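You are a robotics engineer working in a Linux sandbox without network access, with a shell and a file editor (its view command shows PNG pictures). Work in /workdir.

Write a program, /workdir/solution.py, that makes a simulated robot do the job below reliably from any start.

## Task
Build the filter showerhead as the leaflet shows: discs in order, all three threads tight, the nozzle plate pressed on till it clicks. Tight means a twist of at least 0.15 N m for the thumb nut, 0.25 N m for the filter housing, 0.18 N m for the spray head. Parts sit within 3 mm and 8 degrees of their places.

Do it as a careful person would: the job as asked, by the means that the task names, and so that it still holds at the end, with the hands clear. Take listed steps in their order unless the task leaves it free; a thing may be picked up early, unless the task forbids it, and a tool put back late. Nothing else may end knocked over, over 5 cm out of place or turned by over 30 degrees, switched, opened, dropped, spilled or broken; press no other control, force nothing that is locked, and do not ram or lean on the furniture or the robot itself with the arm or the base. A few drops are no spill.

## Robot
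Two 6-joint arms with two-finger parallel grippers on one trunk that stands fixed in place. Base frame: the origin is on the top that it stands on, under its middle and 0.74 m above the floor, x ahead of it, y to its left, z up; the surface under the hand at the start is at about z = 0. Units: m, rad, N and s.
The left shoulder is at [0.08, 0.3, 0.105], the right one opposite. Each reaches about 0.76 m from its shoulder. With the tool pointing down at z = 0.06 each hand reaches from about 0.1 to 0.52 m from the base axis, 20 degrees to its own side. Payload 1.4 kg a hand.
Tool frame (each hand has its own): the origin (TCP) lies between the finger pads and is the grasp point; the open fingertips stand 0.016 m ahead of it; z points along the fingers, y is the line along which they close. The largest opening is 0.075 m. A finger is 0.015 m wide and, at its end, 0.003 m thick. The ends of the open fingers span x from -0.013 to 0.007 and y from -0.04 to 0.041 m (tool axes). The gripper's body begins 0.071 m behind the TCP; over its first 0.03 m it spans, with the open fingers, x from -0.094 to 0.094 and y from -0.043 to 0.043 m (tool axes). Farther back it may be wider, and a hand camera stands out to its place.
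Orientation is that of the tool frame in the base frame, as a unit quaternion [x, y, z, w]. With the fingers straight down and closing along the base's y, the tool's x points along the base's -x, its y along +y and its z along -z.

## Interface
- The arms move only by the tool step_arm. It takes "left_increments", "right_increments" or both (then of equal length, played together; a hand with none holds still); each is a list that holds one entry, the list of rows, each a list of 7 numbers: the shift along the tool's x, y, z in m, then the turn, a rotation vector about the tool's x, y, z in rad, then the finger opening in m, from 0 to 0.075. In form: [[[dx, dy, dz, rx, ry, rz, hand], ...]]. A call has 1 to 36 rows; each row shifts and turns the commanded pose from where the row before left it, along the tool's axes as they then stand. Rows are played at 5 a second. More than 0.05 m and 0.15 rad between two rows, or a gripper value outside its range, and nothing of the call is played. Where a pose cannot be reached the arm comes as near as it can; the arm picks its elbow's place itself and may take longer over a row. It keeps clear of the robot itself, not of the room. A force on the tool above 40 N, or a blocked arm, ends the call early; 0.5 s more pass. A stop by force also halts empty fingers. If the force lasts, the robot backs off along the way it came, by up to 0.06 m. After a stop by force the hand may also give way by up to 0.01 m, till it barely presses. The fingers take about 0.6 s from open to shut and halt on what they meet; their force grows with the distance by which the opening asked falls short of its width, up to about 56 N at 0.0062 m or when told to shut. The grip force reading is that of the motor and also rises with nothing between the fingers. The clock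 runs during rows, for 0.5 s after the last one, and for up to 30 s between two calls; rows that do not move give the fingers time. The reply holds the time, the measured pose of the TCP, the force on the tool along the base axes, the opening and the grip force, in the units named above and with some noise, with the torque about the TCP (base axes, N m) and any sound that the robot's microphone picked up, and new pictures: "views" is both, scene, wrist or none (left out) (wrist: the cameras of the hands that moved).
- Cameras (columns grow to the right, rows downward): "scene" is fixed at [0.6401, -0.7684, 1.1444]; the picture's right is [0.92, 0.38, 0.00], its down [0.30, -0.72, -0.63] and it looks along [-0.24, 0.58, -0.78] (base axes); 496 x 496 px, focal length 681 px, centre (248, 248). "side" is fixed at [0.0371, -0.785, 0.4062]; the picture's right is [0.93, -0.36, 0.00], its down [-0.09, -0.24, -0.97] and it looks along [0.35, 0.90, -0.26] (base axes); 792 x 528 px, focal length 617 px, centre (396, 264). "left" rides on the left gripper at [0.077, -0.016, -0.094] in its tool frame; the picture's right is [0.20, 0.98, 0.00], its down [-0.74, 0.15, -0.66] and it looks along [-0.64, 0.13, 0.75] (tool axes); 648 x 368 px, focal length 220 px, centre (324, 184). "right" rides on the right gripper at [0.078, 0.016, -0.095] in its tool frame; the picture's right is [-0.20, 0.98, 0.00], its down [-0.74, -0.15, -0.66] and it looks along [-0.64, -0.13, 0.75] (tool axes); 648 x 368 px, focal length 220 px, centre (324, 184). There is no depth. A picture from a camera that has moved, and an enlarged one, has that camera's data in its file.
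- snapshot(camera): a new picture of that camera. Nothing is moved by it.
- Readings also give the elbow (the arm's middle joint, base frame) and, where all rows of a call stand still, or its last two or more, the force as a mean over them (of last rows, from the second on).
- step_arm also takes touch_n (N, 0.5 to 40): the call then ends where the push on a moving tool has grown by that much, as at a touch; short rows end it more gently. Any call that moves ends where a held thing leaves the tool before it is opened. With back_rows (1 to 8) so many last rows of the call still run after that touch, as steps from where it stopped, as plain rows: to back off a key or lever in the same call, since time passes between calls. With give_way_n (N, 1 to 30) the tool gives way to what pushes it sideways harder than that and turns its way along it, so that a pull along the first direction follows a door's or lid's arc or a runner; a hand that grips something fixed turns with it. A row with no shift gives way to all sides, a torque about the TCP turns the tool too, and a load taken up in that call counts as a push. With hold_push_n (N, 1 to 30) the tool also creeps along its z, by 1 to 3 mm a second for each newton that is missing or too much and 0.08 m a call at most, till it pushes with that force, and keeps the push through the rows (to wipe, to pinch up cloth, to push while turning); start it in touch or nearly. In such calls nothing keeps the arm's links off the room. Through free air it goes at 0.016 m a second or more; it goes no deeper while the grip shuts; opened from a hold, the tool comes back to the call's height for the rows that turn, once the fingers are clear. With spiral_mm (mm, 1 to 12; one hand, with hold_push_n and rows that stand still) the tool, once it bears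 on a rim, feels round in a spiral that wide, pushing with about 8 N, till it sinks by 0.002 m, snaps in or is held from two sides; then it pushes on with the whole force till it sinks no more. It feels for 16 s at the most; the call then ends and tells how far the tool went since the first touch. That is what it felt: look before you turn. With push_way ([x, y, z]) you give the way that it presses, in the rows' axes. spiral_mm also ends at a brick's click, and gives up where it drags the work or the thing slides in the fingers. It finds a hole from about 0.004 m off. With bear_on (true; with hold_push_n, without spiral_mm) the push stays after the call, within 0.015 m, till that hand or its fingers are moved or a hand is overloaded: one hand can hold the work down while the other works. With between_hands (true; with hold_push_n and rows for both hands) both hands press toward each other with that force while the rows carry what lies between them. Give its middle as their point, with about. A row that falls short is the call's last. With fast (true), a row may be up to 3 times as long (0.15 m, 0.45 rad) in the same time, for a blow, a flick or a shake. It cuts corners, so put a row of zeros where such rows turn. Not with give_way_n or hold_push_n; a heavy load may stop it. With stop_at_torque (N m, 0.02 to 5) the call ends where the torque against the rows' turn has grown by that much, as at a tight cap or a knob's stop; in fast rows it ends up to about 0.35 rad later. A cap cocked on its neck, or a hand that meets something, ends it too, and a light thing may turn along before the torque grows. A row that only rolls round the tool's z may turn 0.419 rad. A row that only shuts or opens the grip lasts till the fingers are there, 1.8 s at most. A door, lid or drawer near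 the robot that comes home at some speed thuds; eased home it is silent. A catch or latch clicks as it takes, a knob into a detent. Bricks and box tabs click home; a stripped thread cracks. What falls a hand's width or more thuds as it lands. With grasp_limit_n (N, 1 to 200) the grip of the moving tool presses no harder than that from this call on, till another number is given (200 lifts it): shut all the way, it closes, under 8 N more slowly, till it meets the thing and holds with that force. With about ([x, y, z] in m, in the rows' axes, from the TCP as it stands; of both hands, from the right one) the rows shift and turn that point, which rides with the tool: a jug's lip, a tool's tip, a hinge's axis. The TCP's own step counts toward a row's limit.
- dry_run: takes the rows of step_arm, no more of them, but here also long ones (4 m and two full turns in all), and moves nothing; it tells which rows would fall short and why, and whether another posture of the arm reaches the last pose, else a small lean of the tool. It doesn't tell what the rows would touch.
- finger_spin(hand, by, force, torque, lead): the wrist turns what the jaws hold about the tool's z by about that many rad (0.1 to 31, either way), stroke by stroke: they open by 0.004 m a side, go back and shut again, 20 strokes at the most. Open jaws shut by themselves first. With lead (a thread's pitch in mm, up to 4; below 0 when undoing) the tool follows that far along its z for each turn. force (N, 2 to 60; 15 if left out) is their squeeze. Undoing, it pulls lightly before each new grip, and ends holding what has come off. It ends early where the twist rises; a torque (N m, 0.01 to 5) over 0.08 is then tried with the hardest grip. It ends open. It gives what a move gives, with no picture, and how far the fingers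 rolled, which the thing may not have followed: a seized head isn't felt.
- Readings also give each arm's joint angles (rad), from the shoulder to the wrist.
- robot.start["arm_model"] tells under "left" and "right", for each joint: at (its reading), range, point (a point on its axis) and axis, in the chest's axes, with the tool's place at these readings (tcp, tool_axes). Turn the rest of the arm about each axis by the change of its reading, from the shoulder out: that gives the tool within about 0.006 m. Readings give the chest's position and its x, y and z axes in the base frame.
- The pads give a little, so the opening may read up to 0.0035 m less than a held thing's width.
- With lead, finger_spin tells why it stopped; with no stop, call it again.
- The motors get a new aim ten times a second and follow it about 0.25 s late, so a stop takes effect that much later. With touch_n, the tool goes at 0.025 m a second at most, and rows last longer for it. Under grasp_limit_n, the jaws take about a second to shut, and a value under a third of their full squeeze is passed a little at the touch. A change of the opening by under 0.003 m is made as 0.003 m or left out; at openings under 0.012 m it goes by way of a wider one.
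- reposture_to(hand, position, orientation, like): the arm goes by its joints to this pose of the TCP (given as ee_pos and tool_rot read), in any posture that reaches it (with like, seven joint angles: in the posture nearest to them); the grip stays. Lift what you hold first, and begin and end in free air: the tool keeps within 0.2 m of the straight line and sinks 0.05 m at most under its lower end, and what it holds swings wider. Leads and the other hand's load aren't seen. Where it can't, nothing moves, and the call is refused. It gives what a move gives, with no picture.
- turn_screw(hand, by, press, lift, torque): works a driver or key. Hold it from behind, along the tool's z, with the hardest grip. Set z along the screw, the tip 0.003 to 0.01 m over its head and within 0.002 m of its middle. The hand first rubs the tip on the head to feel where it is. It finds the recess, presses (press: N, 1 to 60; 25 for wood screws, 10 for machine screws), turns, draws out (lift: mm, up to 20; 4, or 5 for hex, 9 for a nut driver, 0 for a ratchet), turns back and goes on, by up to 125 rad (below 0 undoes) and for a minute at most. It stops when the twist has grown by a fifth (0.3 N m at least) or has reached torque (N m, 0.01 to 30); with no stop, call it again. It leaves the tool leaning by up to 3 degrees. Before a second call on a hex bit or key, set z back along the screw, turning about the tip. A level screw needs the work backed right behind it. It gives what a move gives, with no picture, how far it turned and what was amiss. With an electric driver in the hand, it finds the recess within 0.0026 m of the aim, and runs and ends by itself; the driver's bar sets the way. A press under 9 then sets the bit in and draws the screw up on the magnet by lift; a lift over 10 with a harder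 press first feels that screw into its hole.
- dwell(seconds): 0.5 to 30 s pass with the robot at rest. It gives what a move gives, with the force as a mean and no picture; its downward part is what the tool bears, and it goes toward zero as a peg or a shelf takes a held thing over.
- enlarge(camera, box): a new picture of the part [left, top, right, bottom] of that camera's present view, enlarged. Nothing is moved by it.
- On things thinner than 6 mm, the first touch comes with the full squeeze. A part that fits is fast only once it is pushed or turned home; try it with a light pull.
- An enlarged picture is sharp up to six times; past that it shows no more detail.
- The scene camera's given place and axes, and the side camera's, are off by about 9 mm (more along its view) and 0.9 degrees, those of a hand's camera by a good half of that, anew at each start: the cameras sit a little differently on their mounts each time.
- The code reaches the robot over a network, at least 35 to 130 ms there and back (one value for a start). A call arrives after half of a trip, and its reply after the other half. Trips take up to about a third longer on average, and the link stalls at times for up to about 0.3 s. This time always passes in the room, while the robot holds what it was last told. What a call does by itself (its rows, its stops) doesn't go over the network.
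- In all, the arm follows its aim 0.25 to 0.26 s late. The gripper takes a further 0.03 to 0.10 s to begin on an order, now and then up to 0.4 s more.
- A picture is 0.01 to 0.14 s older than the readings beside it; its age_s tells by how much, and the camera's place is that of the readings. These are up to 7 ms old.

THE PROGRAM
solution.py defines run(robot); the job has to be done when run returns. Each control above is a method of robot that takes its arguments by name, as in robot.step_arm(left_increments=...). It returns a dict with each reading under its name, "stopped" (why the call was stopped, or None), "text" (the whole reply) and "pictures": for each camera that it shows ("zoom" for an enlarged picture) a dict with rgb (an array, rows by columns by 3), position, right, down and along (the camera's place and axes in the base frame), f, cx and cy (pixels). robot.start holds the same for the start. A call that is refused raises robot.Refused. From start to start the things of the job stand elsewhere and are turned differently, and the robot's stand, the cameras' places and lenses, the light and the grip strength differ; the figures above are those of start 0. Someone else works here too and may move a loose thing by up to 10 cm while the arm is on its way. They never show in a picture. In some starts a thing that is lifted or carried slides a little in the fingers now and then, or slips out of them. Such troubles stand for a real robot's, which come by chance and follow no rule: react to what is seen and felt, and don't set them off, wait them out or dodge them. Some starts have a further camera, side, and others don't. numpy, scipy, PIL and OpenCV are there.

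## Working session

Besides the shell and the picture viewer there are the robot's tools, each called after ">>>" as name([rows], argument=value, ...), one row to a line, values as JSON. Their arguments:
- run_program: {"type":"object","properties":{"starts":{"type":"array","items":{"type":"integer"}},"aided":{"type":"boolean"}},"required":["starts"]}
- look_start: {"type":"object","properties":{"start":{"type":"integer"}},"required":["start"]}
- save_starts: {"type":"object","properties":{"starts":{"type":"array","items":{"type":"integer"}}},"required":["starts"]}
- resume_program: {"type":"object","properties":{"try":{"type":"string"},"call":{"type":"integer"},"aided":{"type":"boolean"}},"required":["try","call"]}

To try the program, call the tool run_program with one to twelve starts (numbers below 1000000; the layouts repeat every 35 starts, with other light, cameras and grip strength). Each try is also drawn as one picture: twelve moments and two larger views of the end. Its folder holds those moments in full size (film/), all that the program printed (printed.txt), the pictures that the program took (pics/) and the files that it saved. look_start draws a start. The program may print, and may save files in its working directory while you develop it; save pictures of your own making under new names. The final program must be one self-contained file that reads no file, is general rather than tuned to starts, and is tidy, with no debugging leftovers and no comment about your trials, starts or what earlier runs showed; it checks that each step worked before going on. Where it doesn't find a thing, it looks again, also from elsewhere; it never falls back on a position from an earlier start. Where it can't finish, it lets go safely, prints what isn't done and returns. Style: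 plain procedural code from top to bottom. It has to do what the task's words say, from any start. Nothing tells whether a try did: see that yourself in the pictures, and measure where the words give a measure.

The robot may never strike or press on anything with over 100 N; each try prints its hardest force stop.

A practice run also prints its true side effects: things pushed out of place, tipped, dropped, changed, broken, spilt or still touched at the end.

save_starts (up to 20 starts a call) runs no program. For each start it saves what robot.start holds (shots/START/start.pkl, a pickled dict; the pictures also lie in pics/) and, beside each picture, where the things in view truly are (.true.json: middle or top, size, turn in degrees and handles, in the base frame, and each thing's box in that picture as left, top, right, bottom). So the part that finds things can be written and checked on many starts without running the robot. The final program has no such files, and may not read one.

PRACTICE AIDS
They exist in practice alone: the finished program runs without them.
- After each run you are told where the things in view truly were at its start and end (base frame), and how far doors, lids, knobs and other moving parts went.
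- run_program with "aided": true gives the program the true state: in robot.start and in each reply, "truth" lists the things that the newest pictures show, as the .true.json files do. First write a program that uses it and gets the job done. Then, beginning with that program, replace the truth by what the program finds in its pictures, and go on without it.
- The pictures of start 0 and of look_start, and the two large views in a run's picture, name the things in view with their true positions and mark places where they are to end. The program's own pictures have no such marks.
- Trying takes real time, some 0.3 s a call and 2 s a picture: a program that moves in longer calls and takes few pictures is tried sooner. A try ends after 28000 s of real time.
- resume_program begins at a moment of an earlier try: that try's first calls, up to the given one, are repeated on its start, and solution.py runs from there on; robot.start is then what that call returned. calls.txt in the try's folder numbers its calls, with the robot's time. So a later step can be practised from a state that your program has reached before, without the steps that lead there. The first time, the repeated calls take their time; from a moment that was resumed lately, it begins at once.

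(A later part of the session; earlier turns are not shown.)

```bash
cd /workdir; ls; wc -l src/*.py; cat mk.sh
```

```text
T0.pkl
W.pkl
a.txt
a1.py
a10.py
a2.py
a3.py
a4.py
a5.py
a6.py
a7.py
a8.py
a9.py
all0.pkl
b.txt
cal1.py
cal2.py
cal3.py
cal4.py
cb.py
dr.py
e1.py
e10.py
e11.py
e12.py
e13.py
e14.py
e15.py
e16.py
e17.py
e18.py
e19.py
e2.py
e20.py
e21.py
e22.py
e23.py
e24.py
e25.py
e26.py
e27.py
e28.py
e29.py
e3.py
e30.py
e4.py
e5.py
e50.py
e51.py
e52.py
e53.py
e54.py
e55.py
e6.py
e60.py
e61.py
e7.py
e8.py
e9.py
ed.py
ed1.py
ed2.py
ed3.py
ed4.py
err0.pkl
err13.pkl
err20.pkl
err8.pkl
explib.py
f1.txt
f2.txt
f3.txt
feas.py
fine0.pkl
fine12.pkl
fine13.pkl
fine16.pkl
fine20.pkl
fine24.pkl
fine29.pkl
fine3.pkl
fine30.pkl
fine33.pkl
fine6.pkl
fine8.pkl
geo1.py
id0.pkl
id0b.pkl
id12.pkl
id13.pkl
id16.pkl
id20.pkl
id24.pkl
id29.pkl
id3.pkl
id30.pkl
id33.pkl
id6.pkl
id8.pkl
kin.py
lib0.py
log.txt
m.png
m_s.png
m_w.png
mem.py
mk.sh
mkres.py
mon.txt
off.py
p1.py
p2.py
p3.py
p4.py
p5.py
pics
plan.py
res.py
ringx.py
rough.pkl
runs
shots
solution.py
src
src_ctx11
src_ctx12
src_ctx5
src_ctx6
src_ctx7
src_ctx9
start0
sub.py
summ.py
t.py
t1.py
t_abs.py
t_align.py
t_c.py
t_col.py
t_dent.py
t_ext.py
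t_ext2.py
t_ext3.py
t_f.py
t_far.py
t_g.py
t_reach.py
t_ring.py
t_ring2.py
t_seal.py
t_w.py
t_z.py
tf.py
tools.py
tr.py
vis.py
why.py
x0.py
x1.py
x2.py
x3.py
   196 src/a_arm.py
   118 src/b_move.py
   133 src/c_plan.py
    63 src/d_see.py
    55 src/dev.py
   139 src/e_match.py
   104 src/f_colour.py
   122 src/g_calib.py
   107 src/h_find.py
   195 src/i_parts.py
   392 src/j_take.py
   334 src/k_fit.py
   101 src/l_run.py
  2059 total
cat src/[a-z]_*.py src/dev.py $1 > solution.py
```

```bash
cd /workdir; cat src/a_arm.py src/b_move.py
```

```text
from functools import partial

import cv2
import numpy as np
from scipy.optimize import least_squares
from scipy.spatial.distance import cdist
from scipy.spatial.transform import Rotation

SIDE = {"left": 1, "right": -1}
OTHER = {"left": "right", "right": "left"}
UP = np.array([0.0, 0.0, 1.0])
TABLE = np.array([0.35, 0.05, 0.0])
WIDE = 0.075

# The six joints of an arm: their ranges, their stiffness, the lag that friction gives them, and a raised resting posture.
LOW = np.array([-2.1, -0.9, 0.42, -1.536, -1.536, -2.059])
HIGH = np.array([2.1, 2.059, 3.054, 1.536, 1.536, 2.059])
STIFF = np.array([80, 80, 80, 10, 10, 10])
LAG = np.array([0.004, 0.012, 0.012, 0.011, 0.006, 0.006])
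REST = np.array([0.0, -0.55, 1.75, 1.3, 0.0, 0.0])
AXES = (2, 1, 1, 1, 0, 2)
LINKS = np.array([[0.02, 0, 0], [0, 0, 0.264], [-0.06, 0, 0.245], [0, 0, 0.074], [0, 0, 0], [0.044, 0, 0.1663]])
MAST = np.array([(0, 0, 0.01, 0.055)] + [(-0.3 * max(z - 0.1, 0), 0, z, 0.04) for z in np.arange(0.06, 0.7, 0.04)])

# What makes an arm differ from its readings: joint zeros, joint sag per N m, shift and turn of its foot,
# shift and turn of its camera. The usual value and the spread of each.
ZERO, SAG, FOOT, LEAN, MOUNT, SKEW = slice(0, 6), slice(6, 12), slice(12, 15), slice(15, 18), slice(18, 21), slice(21, 24)
USUAL = np.r_[np.zeros(6), 0, 0.001, 0.002, 0.008, 0.027, 0, 0, 0, 0.008, 0, -0.008, 0, np.zeros(6)]
SPREAD = np.r_[0.015, 0.02, 0.02, 0.06, 0.035, 0.035, 1e-6, 0.0005, 0.001, 0.003, 0.008, 1e-6,
               [0.015] * 3, [0.009] * 3, [0.007] * 3, [0.008] * 3]

state = {}
errors = {}
aim = {}
opening = {}
load = {}
things = {}
held = {}
built = []
tried = []


class Trouble(Exception):
    """A step that did not work."""


class Missing(Trouble):
    """A part that was looked for everywhere in vain."""


# ---------------------------------------------------------------- geometry

def norm(v):
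    return np.linalg.norm(v, axis=-1)


def unit(v):
    return v / (norm(v)[..., None] + 1e-12)


def steps(start, end, size):
    return np.linspace(start, end, int(abs(end - start) / size) + 2)[1:]


def rot(vector):
    return Rotation.from_rotvec(vector).as_matrix()


def rotvec(matrix):
    return Rotation.from_matrix(matrix).as_rotvec()


def turn(axis, angle):
    """Turns about the x, y or z axis, for one angle or an array of them."""
    angle = np.asarray(angle, float)
    matrix = np.zeros(angle.shape + (3, 3))
    i, j = (axis + 1) % 3, (axis + 2) % 3
    matrix[..., axis, axis] = 1
    matrix[..., i, i] = matrix[..., j, j] = np.cos(angle)
    matrix[..., j, i] = np.sin(angle)
    matrix[..., i, j] = -np.sin(angle)
    return matrix


def apply(matrix, vector):
    return (matrix @ np.asarray(vector)[..., None])[..., 0]


def tool_axes(heading, tilt):
    """The fingers close level; they point down at tilt 0 and rise toward the heading."""
    return turn(2, heading) @ turn(1, np.pi - np.asarray(tilt))


def foot(hand):
    return np.array([0.06, 0.3 * SIDE[hand], 0.105])


def bearing(hand, point):
    way = point - foot(hand)
    return np.arctan2(way[1], way[0])


# ---------------------------------------------------------------- the arms

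def chain(hand, q):
    """The places of the joints followed by the TCP, and the axes of each link."""
    points, frames = [np.broadcast_to(foot(hand), q.shape[:-1] + (3,))], [np.eye(3)]
    for j in range(6):
        frames.append(frames[-1] @ turn(AXES[j], q[..., j]))
        points.append(points[-1] + frames[-1] @ LINKS[j])
    return points, frames[1:]


def forward(hand, q):
    points, frames = chain(hand, q)
    return points[6], frames[5]


def jacobian(hand, q):
    """How the TCP shifts and the tool turns with each joint, one row a joint."""
    points, frames = chain(hand, q)
    axes = np.array([frames[j][:, AXES[j]] for j in range(6)])
    return np.c_[np.cross(axes, points[6] - np.array(points[:6])), axes]


def inverse(hand, p, axes):
    """Joint angles for tool poses; the elbow comes out straight where they are too far."""
    wrist = p - axes @ LINKS[5] - foot(hand)
    swing = np.arctan2(wrist[..., 1], wrist[..., 0])
    local = turn(2, -swing) @ axes
    pitch = (np.arctan2(local[..., 0, 2], local[..., 2, 2]) + 1) % (2 * np.pi) - 1
    out = norm(wrist[..., :2]) - 0.02 - 0.074 * np.sin(pitch)
    up = wrist[..., 2] - 0.074 * np.cos(pitch)
    a, b = 0.264, norm(LINKS[2])
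    bend = np.arccos(np.clip((out ** 2 + up ** 2 - a * a - b * b) / (2 * a * b), -1, 1))
    shoulder = np.arctan2(out, up) - np.arctan2(b * np.sin(bend), a + b * np.cos(bend))
    elbow = bend + np.arctan2(0.06, 0.245)
    return np.stack([swing, shoulder, elbow, pitch - shoulder - elbow, -np.arcsin(np.clip(local[..., 1, 2], -1, 1)),
                     np.arctan2(local[..., 1, 0], local[..., 1, 1])], -1)


def weight_torque(hand, q):
    """The torque that the arm's own weight puts on each joint."""
    points, frames = chain(hand, q)
    masses = [(1, 1.47, (points[1] + points[2]) / 2), (2, 0.98, (points[2] + points[3]) / 2),
              (3, 0.47, (points[3] + points[4]) / 2), (5, 0.9, points[4] + 0.053 * frames[5][..., 2])]
    torque = np.zeros(q.shape)
    for j in range(1, 5):
        lever = sum(mass * (middle - points[j]) for link, mass, middle in masses if link >= j)
        axis = frames[j][..., AXES[j]]
        torque[..., j] = 9.81 * (lever[..., 0] * axis[..., 1] - lever[..., 1] * axis[..., 0])
    return torque


def true_joints(hand, q, e):
    return q + e[ZERO] + e[SAG] * weight_torque(hand, q)


def true_pose(hand, q, e=None):
    """Where the tool really is at these joint readings."""
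    e = errors[hand] if e is None else e
    p, axes = forward(hand, true_joints(hand, q, e))
    lean = rot(e[LEAN])
    return foot(hand) + e[FOOT] + (p - foot(hand)) @ lean.T, lean @ axes


def joints_for(hand, p, axes):
    """The joint readings at which the tool really is at this pose."""
    e = errors[hand]
    lean = rot(e[LEAN])
    q = inverse(hand, foot(hand) + (p - foot(hand) - e[FOOT]) @ lean, lean.T @ axes) - e[ZERO]
    return q - e[SAG] * weight_torque(hand, q)


def slack(q):
    """How far the joints are from the ends of their ranges, and the elbow from being stretched."""
    return np.minimum((q - LOW) * [1, 1, 0.5, 1, 1, 1], HIGH - q).min(-1)


def reading(hand, name):
    return np.array(state["reply"][f"{hand}_{name}"])


def joints(hand):
    j, s = reading(hand, "joint angles"), SIDE[hand]
    q = np.array([-s * j[0], j[1], j[3], j[4], -s * (j[5] - np.pi / 2), -s * j[6]])
    fine = inverse(hand, reading(hand, "ee_pos"), forward(hand, q)[1])
    return fine if np.abs(fine - q).max() < 0.01 else q


def pose(hand):
    return true_pose(hand, joints(hand))


def width(hand):
    return float(reading(hand, "gripper_width"))


# ---------------------------------------------------------------- moving

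def command(name, **arguments):
    reply = getattr(state["robot"], name)(**arguments)
    if "left_ee_pos" in reply:
        state["reply"] = reply
    return reply


def rows_to(hand, p, axes, least=1):
    """Rows that take the commanded pose to this one, rounded as the robot rounds them."""
    p0, axes0 = aim[hand]
    count = max(least, int(norm(p - p0) / 0.048) + 1, int(norm(rotvec(axes0.T @ axes)) / 0.145) + 1)
    rows = []
    for left in range(count, 0, -1):
        shift, spin = np.round((p - p0) @ axes0 / left, 4), np.round(rotvec(axes0.T @ axes) / left, 4)
        p0, axes0 = p0 + axes0 @ shift, axes0 @ rot(spin)
        rows.append([*shift.tolist(), *spin.tolist(), opening[hand]])
    aim[hand] = p0, axes0
    return rows


def still(hand, count):
    return [[0.0] * 6 + [opening[hand]]] * count


def rebase(hand):
    """Makes the commanded pose the measured one, so that it is known again."""
    aim[hand] = forward(hand, joints(hand))
    try:
        command("reposture_to", hand=hand, position=reading(hand, "ee_pos").tolist(),
                orientation=reading(hand, "tool_rot").tolist(), like=reading(hand, "joint angles").tolist())
    except state["robot"].Refused:
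        pass


def send(hand, rows, **options):
    """Plays rows and tells whether they ran to their end."""
    for first in range(0, len(rows), 36):
        reply = command("step_arm", **{f"{hand}_increments": [rows[first:first + 36]]}, **options)
        if reply["stopped"] or "out of reach" in reply["text"] or "commanded pose" in reply["text"]:
            for each in SIDE:
                rebase(each)
            if len(load[hand]) and "left the tool" in reply["text"]:
                held["gone"] = True
                raise Trouble(f"the {held['name']} slipped out of the fingers")
            return False
    return True


def follow(hand, path, rest=0, push=0.0, **options):
    """Goes through these joint readings, one row each, leading every joint by its lag and bearing down with a push in N."""
    path = np.vstack([joints(hand), path])
    lead, rows = inverse(hand, *aim[hand]) - path[0], []
    for before, q, force in zip(path, path[1:], np.broadcast_to(push, len(path) - 1)):
        lead = np.clip(lead + 4 * (q - before), -LAG, LAG)
        rows += rows_to(hand, *forward(hand, q + lead - force * jacobian(hand, q)[:, 2] / STIFF))
    return send(hand, rows + still(hand, rest), **options)


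def settle(hand, p, axes, tolerance=0.0005, tries=10):
    """Nudges the joints through their friction till the tool is at this pose; the last bit is left to the wrist."""
    goal, weights = joints_for(hand, p, axes), np.array([1, 1, 0.4])
    if norm(p - pose(hand)[0]) > 0.004 or np.abs(goal - joints(hand)).max() > 0.04:
        glide(hand, p, axes, 0.004)
    for count in range(tries):
        q, (at, turned) = joints(hand), pose(hand)
        off, askew, allowed = (p - at) * weights, norm(rotvec(turned.T @ axes)), tolerance * (1 + count / tries)
        if norm(off) < allowed and askew < 0.02:
            return True
        wrist = jacobian(hand, q)[3:5, :3] * weights
        trim = np.linalg.lstsq(wrist.T, off, rcond=None)[0]
        miss = np.r_[0, 0, 0, trim, 0] if norm(off - trim @ wrist) < 0.8 * allowed and askew + norm(trim) < 0.02 else goal - q
        way = np.sign(miss) * (abs(miss) > 0.0007)
        lead = way * (np.maximum(way * (inverse(hand, *aim[hand]) - q), 0.7 * LAG) + abs(miss))
        if not send(hand, rows_to(hand, *forward(hand, q + np.clip(lead, -0.04, 0.04)), 3) + still(hand, 1)):
            break
    return False


def line(start, end, step):
    """Tool poses at even steps along a straight line."""
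    spin = rotvec(start[1].T @ end[1])
    count = int(max(norm(end[0] - start[0]) / step, norm(spin) / (5 * step))) + 1
    part = np.arange(1, count + 1)[:, None] / count
    return start[0] + part * (end[0] - start[0]), start[1] @ rot(part * spin)


def glide(hand, p, axes, step=0.012, **options):
    """Moves the tool along a straight line."""
    return follow(hand, joints_for(hand, *line(pose(hand), (p, axes), step)), **options)


def sink(hand, p, axes, depth=0.012):
    """Lowers the tool to a pose or onto what holds it up; over the last depth, each short move makes up for the one before."""
    left = np.clip(pose(hand)[0][2] - p[2] - 0.002, 0, depth)
    out = unit((p - foot(hand)) * [1, 1, 0])
    across = np.cross(UP, out)
    free, gaps = glide(hand, p + left * UP, axes, 0.003), []
    while free:
        off = p - pose(hand)[0]
        gaps.append(-off[2])
        if gaps[-1] < 0.0006 or (len(gaps) > 8 and gaps[-9] - gaps[-1] < 0.0015):
            break
        step = np.clip(min(left, gaps[-1]), 0.0008, 0.0015)
        left = min(left, gaps[-1]) - step
        shift = 0.6 * (off @ out) * out + (abs(off @ across) > 0.0005) * (off @ across) * across - step * UP
        free = send(hand, rows_to(hand, aim[hand][0] + shift, aim[hand][1]))
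    state["gaps"] = np.round(np.array(gaps) * 1000, 1)  # dev


def fingers(hand, to, force=200, step=1.0):
    """Opens or shuts the fingers, by steps of at least the given size if there is one."""
    gaps = np.linspace(width(hand), to, int(abs(to - width(hand)) / step) + 1)[1:-1]
    opening[hand] = round(float(to), 4)
    send(hand, [[0.0] * 6 + [round(gap, 4)] for gap in gaps.tolist()] + still(hand, 2), grasp_limit_n=force)
```

```bash
cd /workdir; cat src/c_plan.py src/d_see.py src/e_match.py src/dev.py
```

```text
# ---------------------------------------------------------------- keeping clear of things

def hand_balls(hand, gap):
    """Balls (x, y, z, radius) that cover the fingers, the gripper and its camera, in tool axes."""
    balls = []
    for s in (1, -1):
        for z, xs, out, radius in ((0.011, (0.002, -0.008), 0.0, 0.005), (-0.005, (0.001, -0.018), 0.004, 0.007),
                                   (-0.025, (-0.002, -0.02, -0.035), 0.008, 0.01),
                                   (-0.048, (-0.005, -0.03, -0.055, -0.078, -0.095), 0.011, 0.014)):
            balls += [(x, s * (gap / 2 + out), z, radius) for x in xs]
        balls += [(0.002, s * (gap / 2 + out), z, radius) for out, z, radius in ((0.003, 0.002, 0.006), (0.006, -0.014, 0.008), (0.013, -0.036, 0.01), (0.019, -0.05, 0.011), (0.01, -0.064, 0.011))]
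    balls += [(x, y, -0.076, 0.019) for x in (-0.012, -0.047, -0.083) for y in (-0.027, 0, 0.027)]
    balls += [(-0.044, 0, z, 0.036) for z in (-0.1, -0.135, -0.17)]
    balls += [(x, -0.14 * SIDE[hand] * (x + 0.044), -0.105, radius)
              for x, radius in ((0, 0.013), (0.025, 0.013), (0.05, 0.013), (0.085, 0.016))]
    return np.array(balls)


def arm_balls(hand, q, gap, carried=()):
    """Middles and radii of balls that cover an arm (the first ten), its hand and what it carries."""
    points, frames = chain(hand, true_joints(hand, q, errors[hand]))
    knee = points[2] + frames[2] @ [-0.06, 0, 0.03]
    arm = [points[1] + part * (points[2] - points[1]) for part in (0.3, 0.55, 0.8, 1)]
    arm += [knee + part * (points[3] - knee) for part in (0, 0.25, 0.5, 0.75, 1)]
    arm.append(points[4] + frames[3] @ [-0.06, 0, 0])
    balls = np.vstack([hand_balls(hand, gap), *carried])
    middles = np.concatenate([np.stack(arm, -2), points[6][..., None, :] + balls[:, :3] @ np.swapaxes(frames[5], -1, -2)], -2)
    return foot(hand) + errors[hand][FOOT] + (middles - foot(hand)) @ rot(errors[hand][LEAN]).T, np.r_[[0.045] * 9, 0.04, balls[:, 3]]


def post(p, radius, top, half=(0, 0), yaw=0.0):
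    """An obstacle: a rectangle on the table, widened by a radius, up to a height."""
    return p[0], p[1], radius, top, *half, np.cos(yaw), np.sin(yaw)


def beside(points, posts):
    """How far points lie beside each post, seen from above."""
    x, y = points[..., None, 0] - posts[:, 0], points[..., None, 1] - posts[:, 1]
    along, across = abs(x * posts[:, 6] + y * posts[:, 7]) - posts[:, 4], abs(y * posts[:, 6] - x * posts[:, 7]) - posts[:, 5]
    return np.hypot(np.maximum(along, 0), np.maximum(across, 0)) + np.minimum(np.maximum(along, across), 0) - posts[:, 2]


def obstacles(*ignored):
    plates = [post(foot(hand) + errors[hand][FOOT], 0, 0.022, (0.038, 0.102)) for hand in SIDE]
    return np.array(plates + [row for name, thing in things.items() if name not in ignored for row in thing["posts"]])


def rooms(hand, q, posts, gap, carried=(), floor=0.0):
    """The room between each ball of an arm and the floor, the posts and the robot; the fingertips may reach the floor."""
    middles, radii = arm_balls(hand, q, gap, carried)
    across = beside(middles, posts)
    above = middles[..., None, 2] - posts[:, 3]
    room = np.where((across > 0) & (above > 0), np.hypot(across, above), np.maximum(across, above)).min(-1)
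    room = np.minimum(room, middles[..., 2] - floor + 0.01 * (radii < 0.009))
    others, sizes = arm_balls(OTHER[hand], joints(OTHER[hand]), opening[OTHER[hand]], load[OTHER[hand]])
    fixed = np.vstack([np.c_[others, sizes + 0.012], MAST, [(*foot(OTHER[hand])[:2], z, 0.07) for z in (0.02, 0.09)]])
    room = np.minimum(room, (cdist(middles.reshape(-1, 3), fixed[:, :3]) - fixed[:, 3]).min(-1).reshape(room.shape))
    own = np.concatenate([middles[..., :3, :], np.broadcast_to(foot(hand) - [[0, 0, 0.08], [0, 0, 0.01]], q.shape[:-1] + (2, 3))], -2)
    room[..., 10:] = np.minimum(room[..., 10:], norm(middles[..., 10:, None, :] - own[..., None, :, :]).min(-1) - 0.06)
    return room - radii, radii < 0.009


def clearance(hand, q, posts, floor=0.0):
    return rooms(hand, q, posts, opening[hand], load[hand], floor)[0].min(-1)


def awkwardness(hand, p, axes, posts, gap):
    """How near joint ends and obstacles come along runs of tool poses: 0 if they are far, infinite if they are met."""
    q = joints_for(hand, p, np.broadcast_to(axes, p.shape + (3,)))
    ease = np.zeros(p.shape[:-2] + (3,))
    ease[..., 0] = slack(q).min(-1) / 0.25
    able = ease[..., 0] > 0.15
    if able.any():
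        room, tips = rooms(hand, q[able], posts, gap)
        ease[able, 1:] = np.c_[room[..., ~tips].min((-1, -2)) / 0.02, room[..., tips].min((-1, -2)) / 0.008 + 0.2]
    return np.where(ease.min(-1) > 0.15, (np.maximum(1 - ease, 0) ** 2).sum(-1), np.inf)


def route(a, b, room):
    """Joint postures from a to b with free straight moves between them; None if none is found."""
    ends = np.array([a, b])
    tight = room(ends) - 0.003

    def free(x, y):
        q = np.linspace(x, y, int(np.abs(y - x).max() / 0.04) + 3)
        need = np.minimum(0.025, (tight + 0.06 * np.abs(q[:, None] - ends).max(-1)).min(-1))
        return (room(q) > need).all()

    if free(a, b):
        return [a, b]
    dice, trees = np.random.RandomState(1), [[[a]], [[b]]]
    for count in range(900):
        tree, rest = trees[count % 2], trees[1 - count % 2]
        middle = a + (b - a) * dice.rand()
        wish = np.clip(middle + 0.4 * dice.rand() * (REST - middle) * [0, 1, 1, 1, 0, 0] + 0.4 * dice.randn(6), LOW + 0.08, HIGH - 0.08)
        branch = min(tree, key=lambda path: np.abs(path[-1] - wish).sum())
        q = branch[-1] + (wish - branch[-1]) * min(1, dice.choice([0.2, 0.6]) / np.abs(wish - branch[-1]).max())
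        if not free(branch[-1], q):
            continue
        tree.append(branch + [q])
        meeting = min(rest, key=lambda path: np.abs(path[-1] - q).sum())
        if free(meeting[-1], q):
            path = (tree[-1] + meeting[::-1])[::1 - 2 * (count % 2)]
            short, i = [a], 0
            while i < len(path) - 1:
                i = next(j for j in range(len(path) - 1, i, -1) if j == i + 1 or free(path[i], path[j]))
                short.append(path[i])
            return short
    return None


def travel(hand, q):
    """Takes an arm to a posture on a way that touches nothing."""
    for _ in range(3):
        if np.abs(joints(hand) - q).max() < 0.03 and abs(width(hand) - opening[hand]) * (not len(load[hand])) < 0.003:
            return
        posts = obstacles(*[held["name"]] if len(load[hand]) else [])
        corners = route(joints(hand), q, lambda x: clearance(hand, x, posts, 0.05))
        if corners is None:
            raise Trouble(f"no free way for the {hand} arm")
        path = []
        for a, b in zip(corners, corners[1:]):
            p, axes = forward(hand, np.linspace(a, b, 11))
            spin = norm(rotvec(np.swapaxes(axes[:-1], 1, 2) @ axes[1:])).max()
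            count = int(10 * max(norm(np.diff(p, axis=0)).max() / 0.038, spin / 0.12, np.abs(b - a).max() / 1.5)) + 1
            part = np.r_[0.4, np.arange(1, count), count - 0.4, count] / count if count > 1 else np.array([0.5, 1])
            path += list(a + part[:, None] * (b - a))
        if follow(hand, path, rest=1) and np.abs(joints(hand) - q).max() < 0.05:
            return
        rebase(hand)
    raise Trouble(f"the {hand} arm was stopped on its way")


# ---------------------------------------------------------------- pictures

def camera_axes(picture):
    return Rotation.from_matrix(np.array([picture["right"], picture["down"], picture["along"]]).T).as_matrix()


def camera_at(hand, p, axes, e=None):
    """The place and axes of a hand's camera for a tool pose."""
    e = errors[hand] if e is None else e
    offset, mounted = state["mount"][hand]
    return p + axes @ (offset + e[MOUNT]), axes @ rot(e[SKEW]) @ mounted


def view_of(hand, picture):
    """A hand camera's picture, with the joint readings at which it was taken."""
    return placed({"hand": hand, "q": joints(hand), "gap": width(hand), "other": (joints(OTHER[hand]), width(OTHER[hand])),
                   "rgb": np.asarray(picture["rgb"]),
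                   "f": picture["f"], "c": np.array([picture["cx"], picture["cy"]]) - 0.5})


def placed(view):
    """Sets where the camera really was, by the present knowledge of the arm."""
    view["p"], view["R"] = camera_at(view["hand"], *true_pose(view["hand"], view["q"]))
    return view


def project(view, points):
    local = (points - view["p"]) @ view["R"]
    return view["c"] + view["f"] * local[..., :2] / np.maximum(local[..., 2:], 1e-3)


def rays(view, pixels):
    flat = (np.asarray(pixels) - view["c"]) / view["f"]
    return unit(np.concatenate([flat, np.ones(flat.shape[:-1] + (1,))], -1) @ view["R"].T)


def snapshot(hand):
    return view_of(hand, command("snapshot", camera=hand)["pictures"][hand])


def close_up(hand, point, radius):
    """An enlarged picture of what lies within a radius of a point."""
    f, size = state["lens"][hand]
    p, axes = camera_at(hand, *pose(hand))
    local = (point - p) @ axes
    depth = max(local[2], 0.03)
    half = np.clip(f * radius * norm(local) / depth ** 2, size[1] / 12, size[1] / 2) * size / size[1]
    corner = np.clip(size / 2 + f * local[:2] / depth - half, 0, size - 2 * half)
    box = [int(v) for v in (*corner, *(corner + 2 * half))]
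    return view_of(hand, command("enlarge", camera=hand, box=box)["pictures"]["zoom"])


def begin(robot):
    """Takes in the robot's first readings."""
    state.update(robot=robot, reply=robot.start, mount={}, lens={})
    for hand in SIDE:
        errors[hand], opening[hand], load[hand] = USUAL.copy(), WIDE, ()
        aim[hand] = p, axes = forward(hand, joints(hand))
        picture = robot.start["pictures"][hand]
        state["mount"][hand] = (np.array(picture["position"]) - p) @ axes, axes.T @ camera_axes(picture)
        state["lens"][hand] = picture["f"], np.array(np.shape(picture["rgb"])[1::-1])


# ---------------------------------------------------------------- matching outlines of round things

def frame(axis):
    """Axes whose z is the given one."""
    x = unit(np.cross([0, 1, 0] if abs(axis[1]) < 0.9 else [1, 0, 0], axis))
    return np.array([x, np.cross(axis, x), axis]).T


def hidden(shape, points, eye):
    """Which points the round body with this profile (radius, height) hides from the eye."""
    a, b = shape[:-1], shape[1:]
    way, far = unit(eye - points), norm(eye - points)[:, None]
    x, y, z, dx, dy, dz = (column[:, None] for column in (*points.T, *way.T))
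    flat = np.abs(b[:, 1] - a[:, 1]) < 1e-6
    with np.errstate(all="ignore"):
        t = (a[flat, 1] - z) / dz
        r = np.hypot(x + t * dx, y + t * dy)
        covered = ((t > 0.0007) & (t < far) & ((r - a[flat, 0]) * (r - b[flat, 0]) < 0)).any(1)
        a, b = a[~flat], b[~flat]
        slope = (b[:, 0] - a[:, 0]) / (b[:, 1] - a[:, 1])
        r, dr = a[:, 0] - 2e-5 + slope * (z - a[:, 1]), slope * dz
        square, linear = dx * dx + dy * dy - dr * dr, x * dx + y * dy - r * dr
        root = np.sqrt(linear * linear - square * (x * x + y * y - r * r))
        for t in ((root - linear) / square, (-root - linear) / square):
            covered |= ((t > 0.0007) & (t < far) & ((z + t * dz - a[:, 1]) * (z + t * dz - b[:, 1]) < 0)).any(1)
    return covered


def outline(shape, eye, gap):
    """Points on the visible rims and flanks of a round body, and the way the line runs at each."""
    points, ways = [], []
    for i, (r, z, sharp) in enumerate(shape):
        if r > 0:
            angle = np.linspace(0, 2 * np.pi, max(16, int(2 * np.pi * r / gap)), endpoint=False)
            out = eye[0] * np.cos(angle) + eye[1] * np.sin(angle) - r
            facing = [dz * out > dr * (eye[2] - z) for dr, dz, _ in np.diff(shape[max(i - 1, 0):i + 2], axis=0)]
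            angle = angle[(facing[0] != facing[-1]) | (sharp > 0)]
            points.append(np.c_[r * np.cos(angle), r * np.sin(angle), 0 * angle + z])
            ways.append(np.c_[-np.sin(angle), np.cos(angle), 0 * angle])
    for (r0, z0, _), (r1, z1, _) in zip(shape, shape[1:]):
        cosine = (r0 + (r1 - r0) * (eye[2] - z0) / (z1 - z0)) / norm(eye[:2]) if z1 - z0 > 0.0012 else 1
        if abs(cosine) < 1:
            count = max(2, int((z1 - z0) / gap))
            for angle in np.arctan2(eye[1], eye[0]) + np.array([1, -1]) * np.arccos(cosine):
                a, b = (np.array([r * np.cos(angle), r * np.sin(angle), z]) for r, z in ((r0, z0), (r1, z1)))
                points.append(a + (np.arange(count)[:, None] + 0.5) / count * (b - a))
                ways.append(np.tile(unit(b - a), (count, 1)))
    points, ways = np.vstack(points), np.vstack(ways)
    seen = ~hidden(shape, points, eye)
    return points[seen], ways[seen]


def inside(view, pixels, border=3):
    return ((pixels > border) & (pixels < np.array(view["rgb"].shape[1::-1]) - 1 - border)).all(-1)


def behind_robot(view, points, trim):
    """Which points the robot, made a little thinner, hides from a view."""
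    if "robot" not in view:
        hand = view["hand"]
        own = np.column_stack(arm_balls(hand, view["q"], view["gap"]))[np.r_[:10, 10 + np.flatnonzero(hand_balls(hand, WIDE)[:, 2] > -0.09)]]
        view["robot"] = np.vstack([own, np.column_stack(arm_balls(OTHER[hand], *view["other"])), MAST * [1, 1, 1, 0.8],
                                   [(*foot(h)[:2], z, 0.04) for h in SIDE for z in (0.045, 0.105)]]) - [*view["p"], 0]
    middles, radii = view["robot"][:, :3], view["robot"][:, 3] - trim
    along = unit(points - view["p"]) @ middles.T
    return ((along > 0) & (along < norm(points - view["p"])[..., None]) & (norm(middles) ** 2 - along ** 2 < radii ** 2)).any(-1)


def contour(view, thing):
    """The outline of a round thing, flattened along its dent if it has one: its points from its foot, and their normals in the picture."""
    shape, p, axes, dent = thing["shape"], thing["p"], frame(thing["axis"]), thing.get("dent", np.zeros(3))
    eye = (view["p"] - p) @ axes
    if not inside(view, project(view, p + shape[:, 1:2] * thing["axis"]), -view["f"] * 0.04 / norm(eye)).any():
        return np.zeros((0, 3)), np.zeros((0, 2))
    points, ways = np.array(outline(shape, eye, max(2.5 * norm(eye) / view["f"], 0.0006))) @ axes.T @ (np.eye(3) - np.outer(unit(dent), dent))
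    pixels = project(view, p + points)
    along = unit(project(view, p + points + 1e-4 * ways) - pixels)
    seen = inside(view, pixels) & ~behind_robot(view, p + points, 0.001) & (points @ thing["axis"] > thing.get("from", -1))
    if "tower" in view:
        seen &= ~hidden(view["tower"]["shape"], p + points - view["tower"]["p"], view["p"] - view["tower"]["p"])
    return points[seen], np.c_[along[:, 1], -along[:, 0]][seen]


def sample(image, pixels, how=cv2.INTER_LINEAR):
    grid = np.clip(pixels, -9, 9999).reshape(-1, pixels.shape[-2], 2).astype(np.float32)
    values = cv2.remap(image, grid, None, how, borderMode=cv2.BORDER_REPLICATE)
    return values.reshape(pixels.shape[:-1] + image.shape[2:])


def soft(view):
    if "soft" not in view:
        view["soft"] = cv2.GaussianBlur(np.sqrt(view["rgb"].astype(np.float32) / 255), (0, 0), 0.7)
    return view["soft"]


def on_edges(view, pixels, normals, reach):
    """Shifts of up to so many pixels, and how well each lays an outline on edges that run its way."""
    if "grain" not in view:
        x, y = (cv2.Sobel(soft(view), -1, k, 1 - k) / 8 for k in (1, 0))
        view["grain"] = np.dstack([(x * x - y * y).sum(-1), (2 * x * y).sum(-1)]) / ((x * x + y * y).sum(-1, keepdims=True) + 1e-4)
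    grain = cv2.GaussianBlur(view["grain"], (0, 0), reach / 22)
    shifts = np.stack(np.meshgrid(*[np.linspace(-reach, reach, 31)] * 2), -1).reshape(-1, 2)
    doubled = np.c_[normals[:, 0] ** 2 - normals[:, 1] ** 2, 2 * normals[:, 0] * normals[:, 1]]
    return shifts, np.einsum("snk,nk->s", sample(grain, shifts[:, None] + pixels), doubled) / (len(pixels) + 30)


def best_shift(view, pixels, normals, reach):
    shifts, scores = on_edges(view, pixels, normals, reach)
    return shifts[(scores * (1 - 0.25 * (norm(shifts) / reach) ** 2)).argmax()]


def slid(thing, views, reach):
    """The thing moved, by up to a reach and less in height, to where its outline lies best on edges, with how well it does."""
    moves = reach * np.stack(np.meshgrid(*[np.linspace(-1, 1, 31)] * 2, np.linspace(-0.4, 0.4, 13)), -1).reshape(-1, 31, 3)
    total = -0.1 * abs(moves[..., 2]) / reach
    for view in views:
        points, normals = (rows[::2] for rows in contour(view, thing))
        if len(points) > 5:
            middle = thing["p"] + points.mean(0)
            pixels = view["f"] * reach / norm(middle - view["p"])
            scores = on_edges(view, project(view, thing["p"] + points), normals, pixels)[1].reshape(31, 31)
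            total = total + sample(np.pad(scores, 1).astype(np.float32), 16 + 15 * (project(view, middle + moves) - project(view, middle)) / pixels)
    return dict(thing, p=thing["p"] + moves.reshape(-1, 3)[total.argmax()], sure=total.max())


def edges(view, pixels, normals, reach):
    """The clearest edge near each pixel along its normal, and how much to trust it."""
    steps = np.arange(-reach - 1, reach + 1.01, 0.5)
    across = pixels[:, None] + steps[:, None] * normals[:, None]
    along = np.c_[-normals[:, 1], normals[:, 0]][:, None]
    strip = sum(sample(soft(view), across + k * along, cv2.INTER_CUBIC) for k in (-1.5, 0, 1.5)) / 3
    slope = norm(np.gradient(strip, 0.5, axis=1))
    peaks = (slope[:, 1:-1] >= slope[:, :-2]) & (slope[:, 1:-1] > slope[:, 2:])
    best = (peaks * np.sqrt(slope[:, 1:-1]) * np.exp(-0.5 * (steps[1:-1] / reach) ** 2)).argmax(1) + 1
    a, b, c = (slope[np.arange(len(pixels)), best + k] for k in (-1, 0, 1))
    offset = np.where(peaks.any(1), steps[best] + 0.25 * (a - c) / np.minimum(a - 2 * b + c, -1e-9), 0)
    return pixels + offset[:, None] * normals, peaks.any(1) * np.clip(b / 0.03, 0, 1)


# ---- development only
import pickle, time, os, resource
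np.set_printoptions(precision=4,suppress=True,linewidth=200)
rad=np.radians
_command=command
def say(*a): open('log.txt','a').write(' '.join(str(x) for x in a)+'\n')
def command(name,**kw):
    r=_command(name,**kw); state['n']=state.get('n',0)+1
    if r.get('stopped'): say('STOP',state['n'],r['stopped'][:150])
    for l in r["text"].split("\n") if name!="dry_run" else []:
        if ('sound' in l or 'heard' in l or 'reach' in l or 'commanded' in l) and not l.startswith('stopped'): say('  TEXT',state['n'],l[:200])
    for t in r.get('truth',[]) or []: state.setdefault('truth',{})[t['name']]=t
    return r
SLIM=('hand','other','q','gap','f','c','rgb','p','R','tower','open')
def slim(v): return {k:x for k,x in v.items() if k in SLIM}
def checkpoint(tag):
    s={k:v for k,v in state.items() if k not in('robot','views')}
    for h in SIDE:
        if ('tips',h) in s: s['tips',h]=({k:x for k,x in state['tips',h][0].items() if k in('hand','q','gap','f','c')},state['tips',h][1])
    s['reply']={k:v for k,v in state['reply'].items() if k!='pictures'}
    if 'views' in state and state.get('saved') is not state['views']:
        state['viewfile']=s['viewfile']=f'views_{state["n"]}.pkl'; pickle.dump([slim(v) for v in state['views']],open(s['viewfile'],'wb')); state['saved']=state['views']
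    s.pop('saved',None)
    pickle.dump((s,errors,aim,opening,load,things,held,built),open(f'ck_{tag.replace(" ","_")}.pkl','wb')); say('== checkpoint',tag,'call',state['n'],'t',state['reply']['t'],'cpu',round(time.process_time()),'MB',resource.getrusage(resource.RUSAGE_SELF).ru_maxrss//1024,'wall',round(time.time())%100000)
def done_with(tag):
    if tag=='survey': say(' '.join(f"{n[:4]}:{t.get('sure',0)*100:.0f}" for n,t in things.items()))
    checkpoint(tag)
def restore(robot,path):
    s,*rest=pickle.load(open('/workdir/runs/'+path,'rb')); state.update(s,robot=robot)
    for a,b in zip((errors,aim,opening,load,things,held),rest): a.update(b)
    if len(rest)>6: built[:]=rest[6]; state['views']=pickle.load(open('/workdir/runs/'+os.path.dirname(path)+'/'+s['viewfile'],'rb'))
    if 'open' not in state['views'][0]:
        now=dict(things); things.update(pickle.load(open('/workdir/runs/'+os.path.dirname(path)+'/ck_survey.pkl','rb'))[5]); state['views']=[blanked(v) for v in state['views']]; things.update(now)
def status(h):
    return f"n{state['n']} F {reading(h,'ft_force')} w {width(h)} g {reading(h,'grasp_force')}"
TN={'first mesh':'mesh','second mesh':'mesh','housing':'filter housing','seal':'housing seal','washer':'rubber','copper disc':'copper','clay disc':'clay','zeolite disc':'zeo','carbon disc':'carb','calcium disc':'calc'}
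def trace(tag,view,objs,text,first=(),n=None):
    if n is None: say(' ',tag,state['n'],text)
    os.makedirs('views',exist_ok=True)
    pickle.dump(dict(slim(view),objs=objs,first=first,text=text,errors=dict(errors),cast=state.get(('cast',view['hand']))),open(f'views/{state["n"]:04d}_{"" if n is None else "%02d_"%n}{tag}.pkl','wb'))
def truth(name,h=None):
    if 'truth' not in state: return
    r=command('step_arm',left_increments=[still('left',1)],views='both')
    for t in r.get('truth',[]):
        if t['name'].startswith(TN.get(name,name)):
            say('  TRUE',name,np.round(np.array(t['centre'])*1000).astype(int),'tilt',t['tilt'],'yaw',t['yaw'],'size',t['size'])
def resume(robot,table):
    t=robot.start['t']; path=min(table,key=lambda k:abs(table[k]-t))
    restore(robot,path); state['reply']=robot.start
    for h in SIDE: opening[h]=round(width(h),4) if width(h)<0.07 else WIDE; load[h]=(); rebase(h)
    say('resumed',path); return path
def show(*heads):
    print(''.join(l[:150] for l in open('log.txt') if l.strip().startswith(heads)))
```

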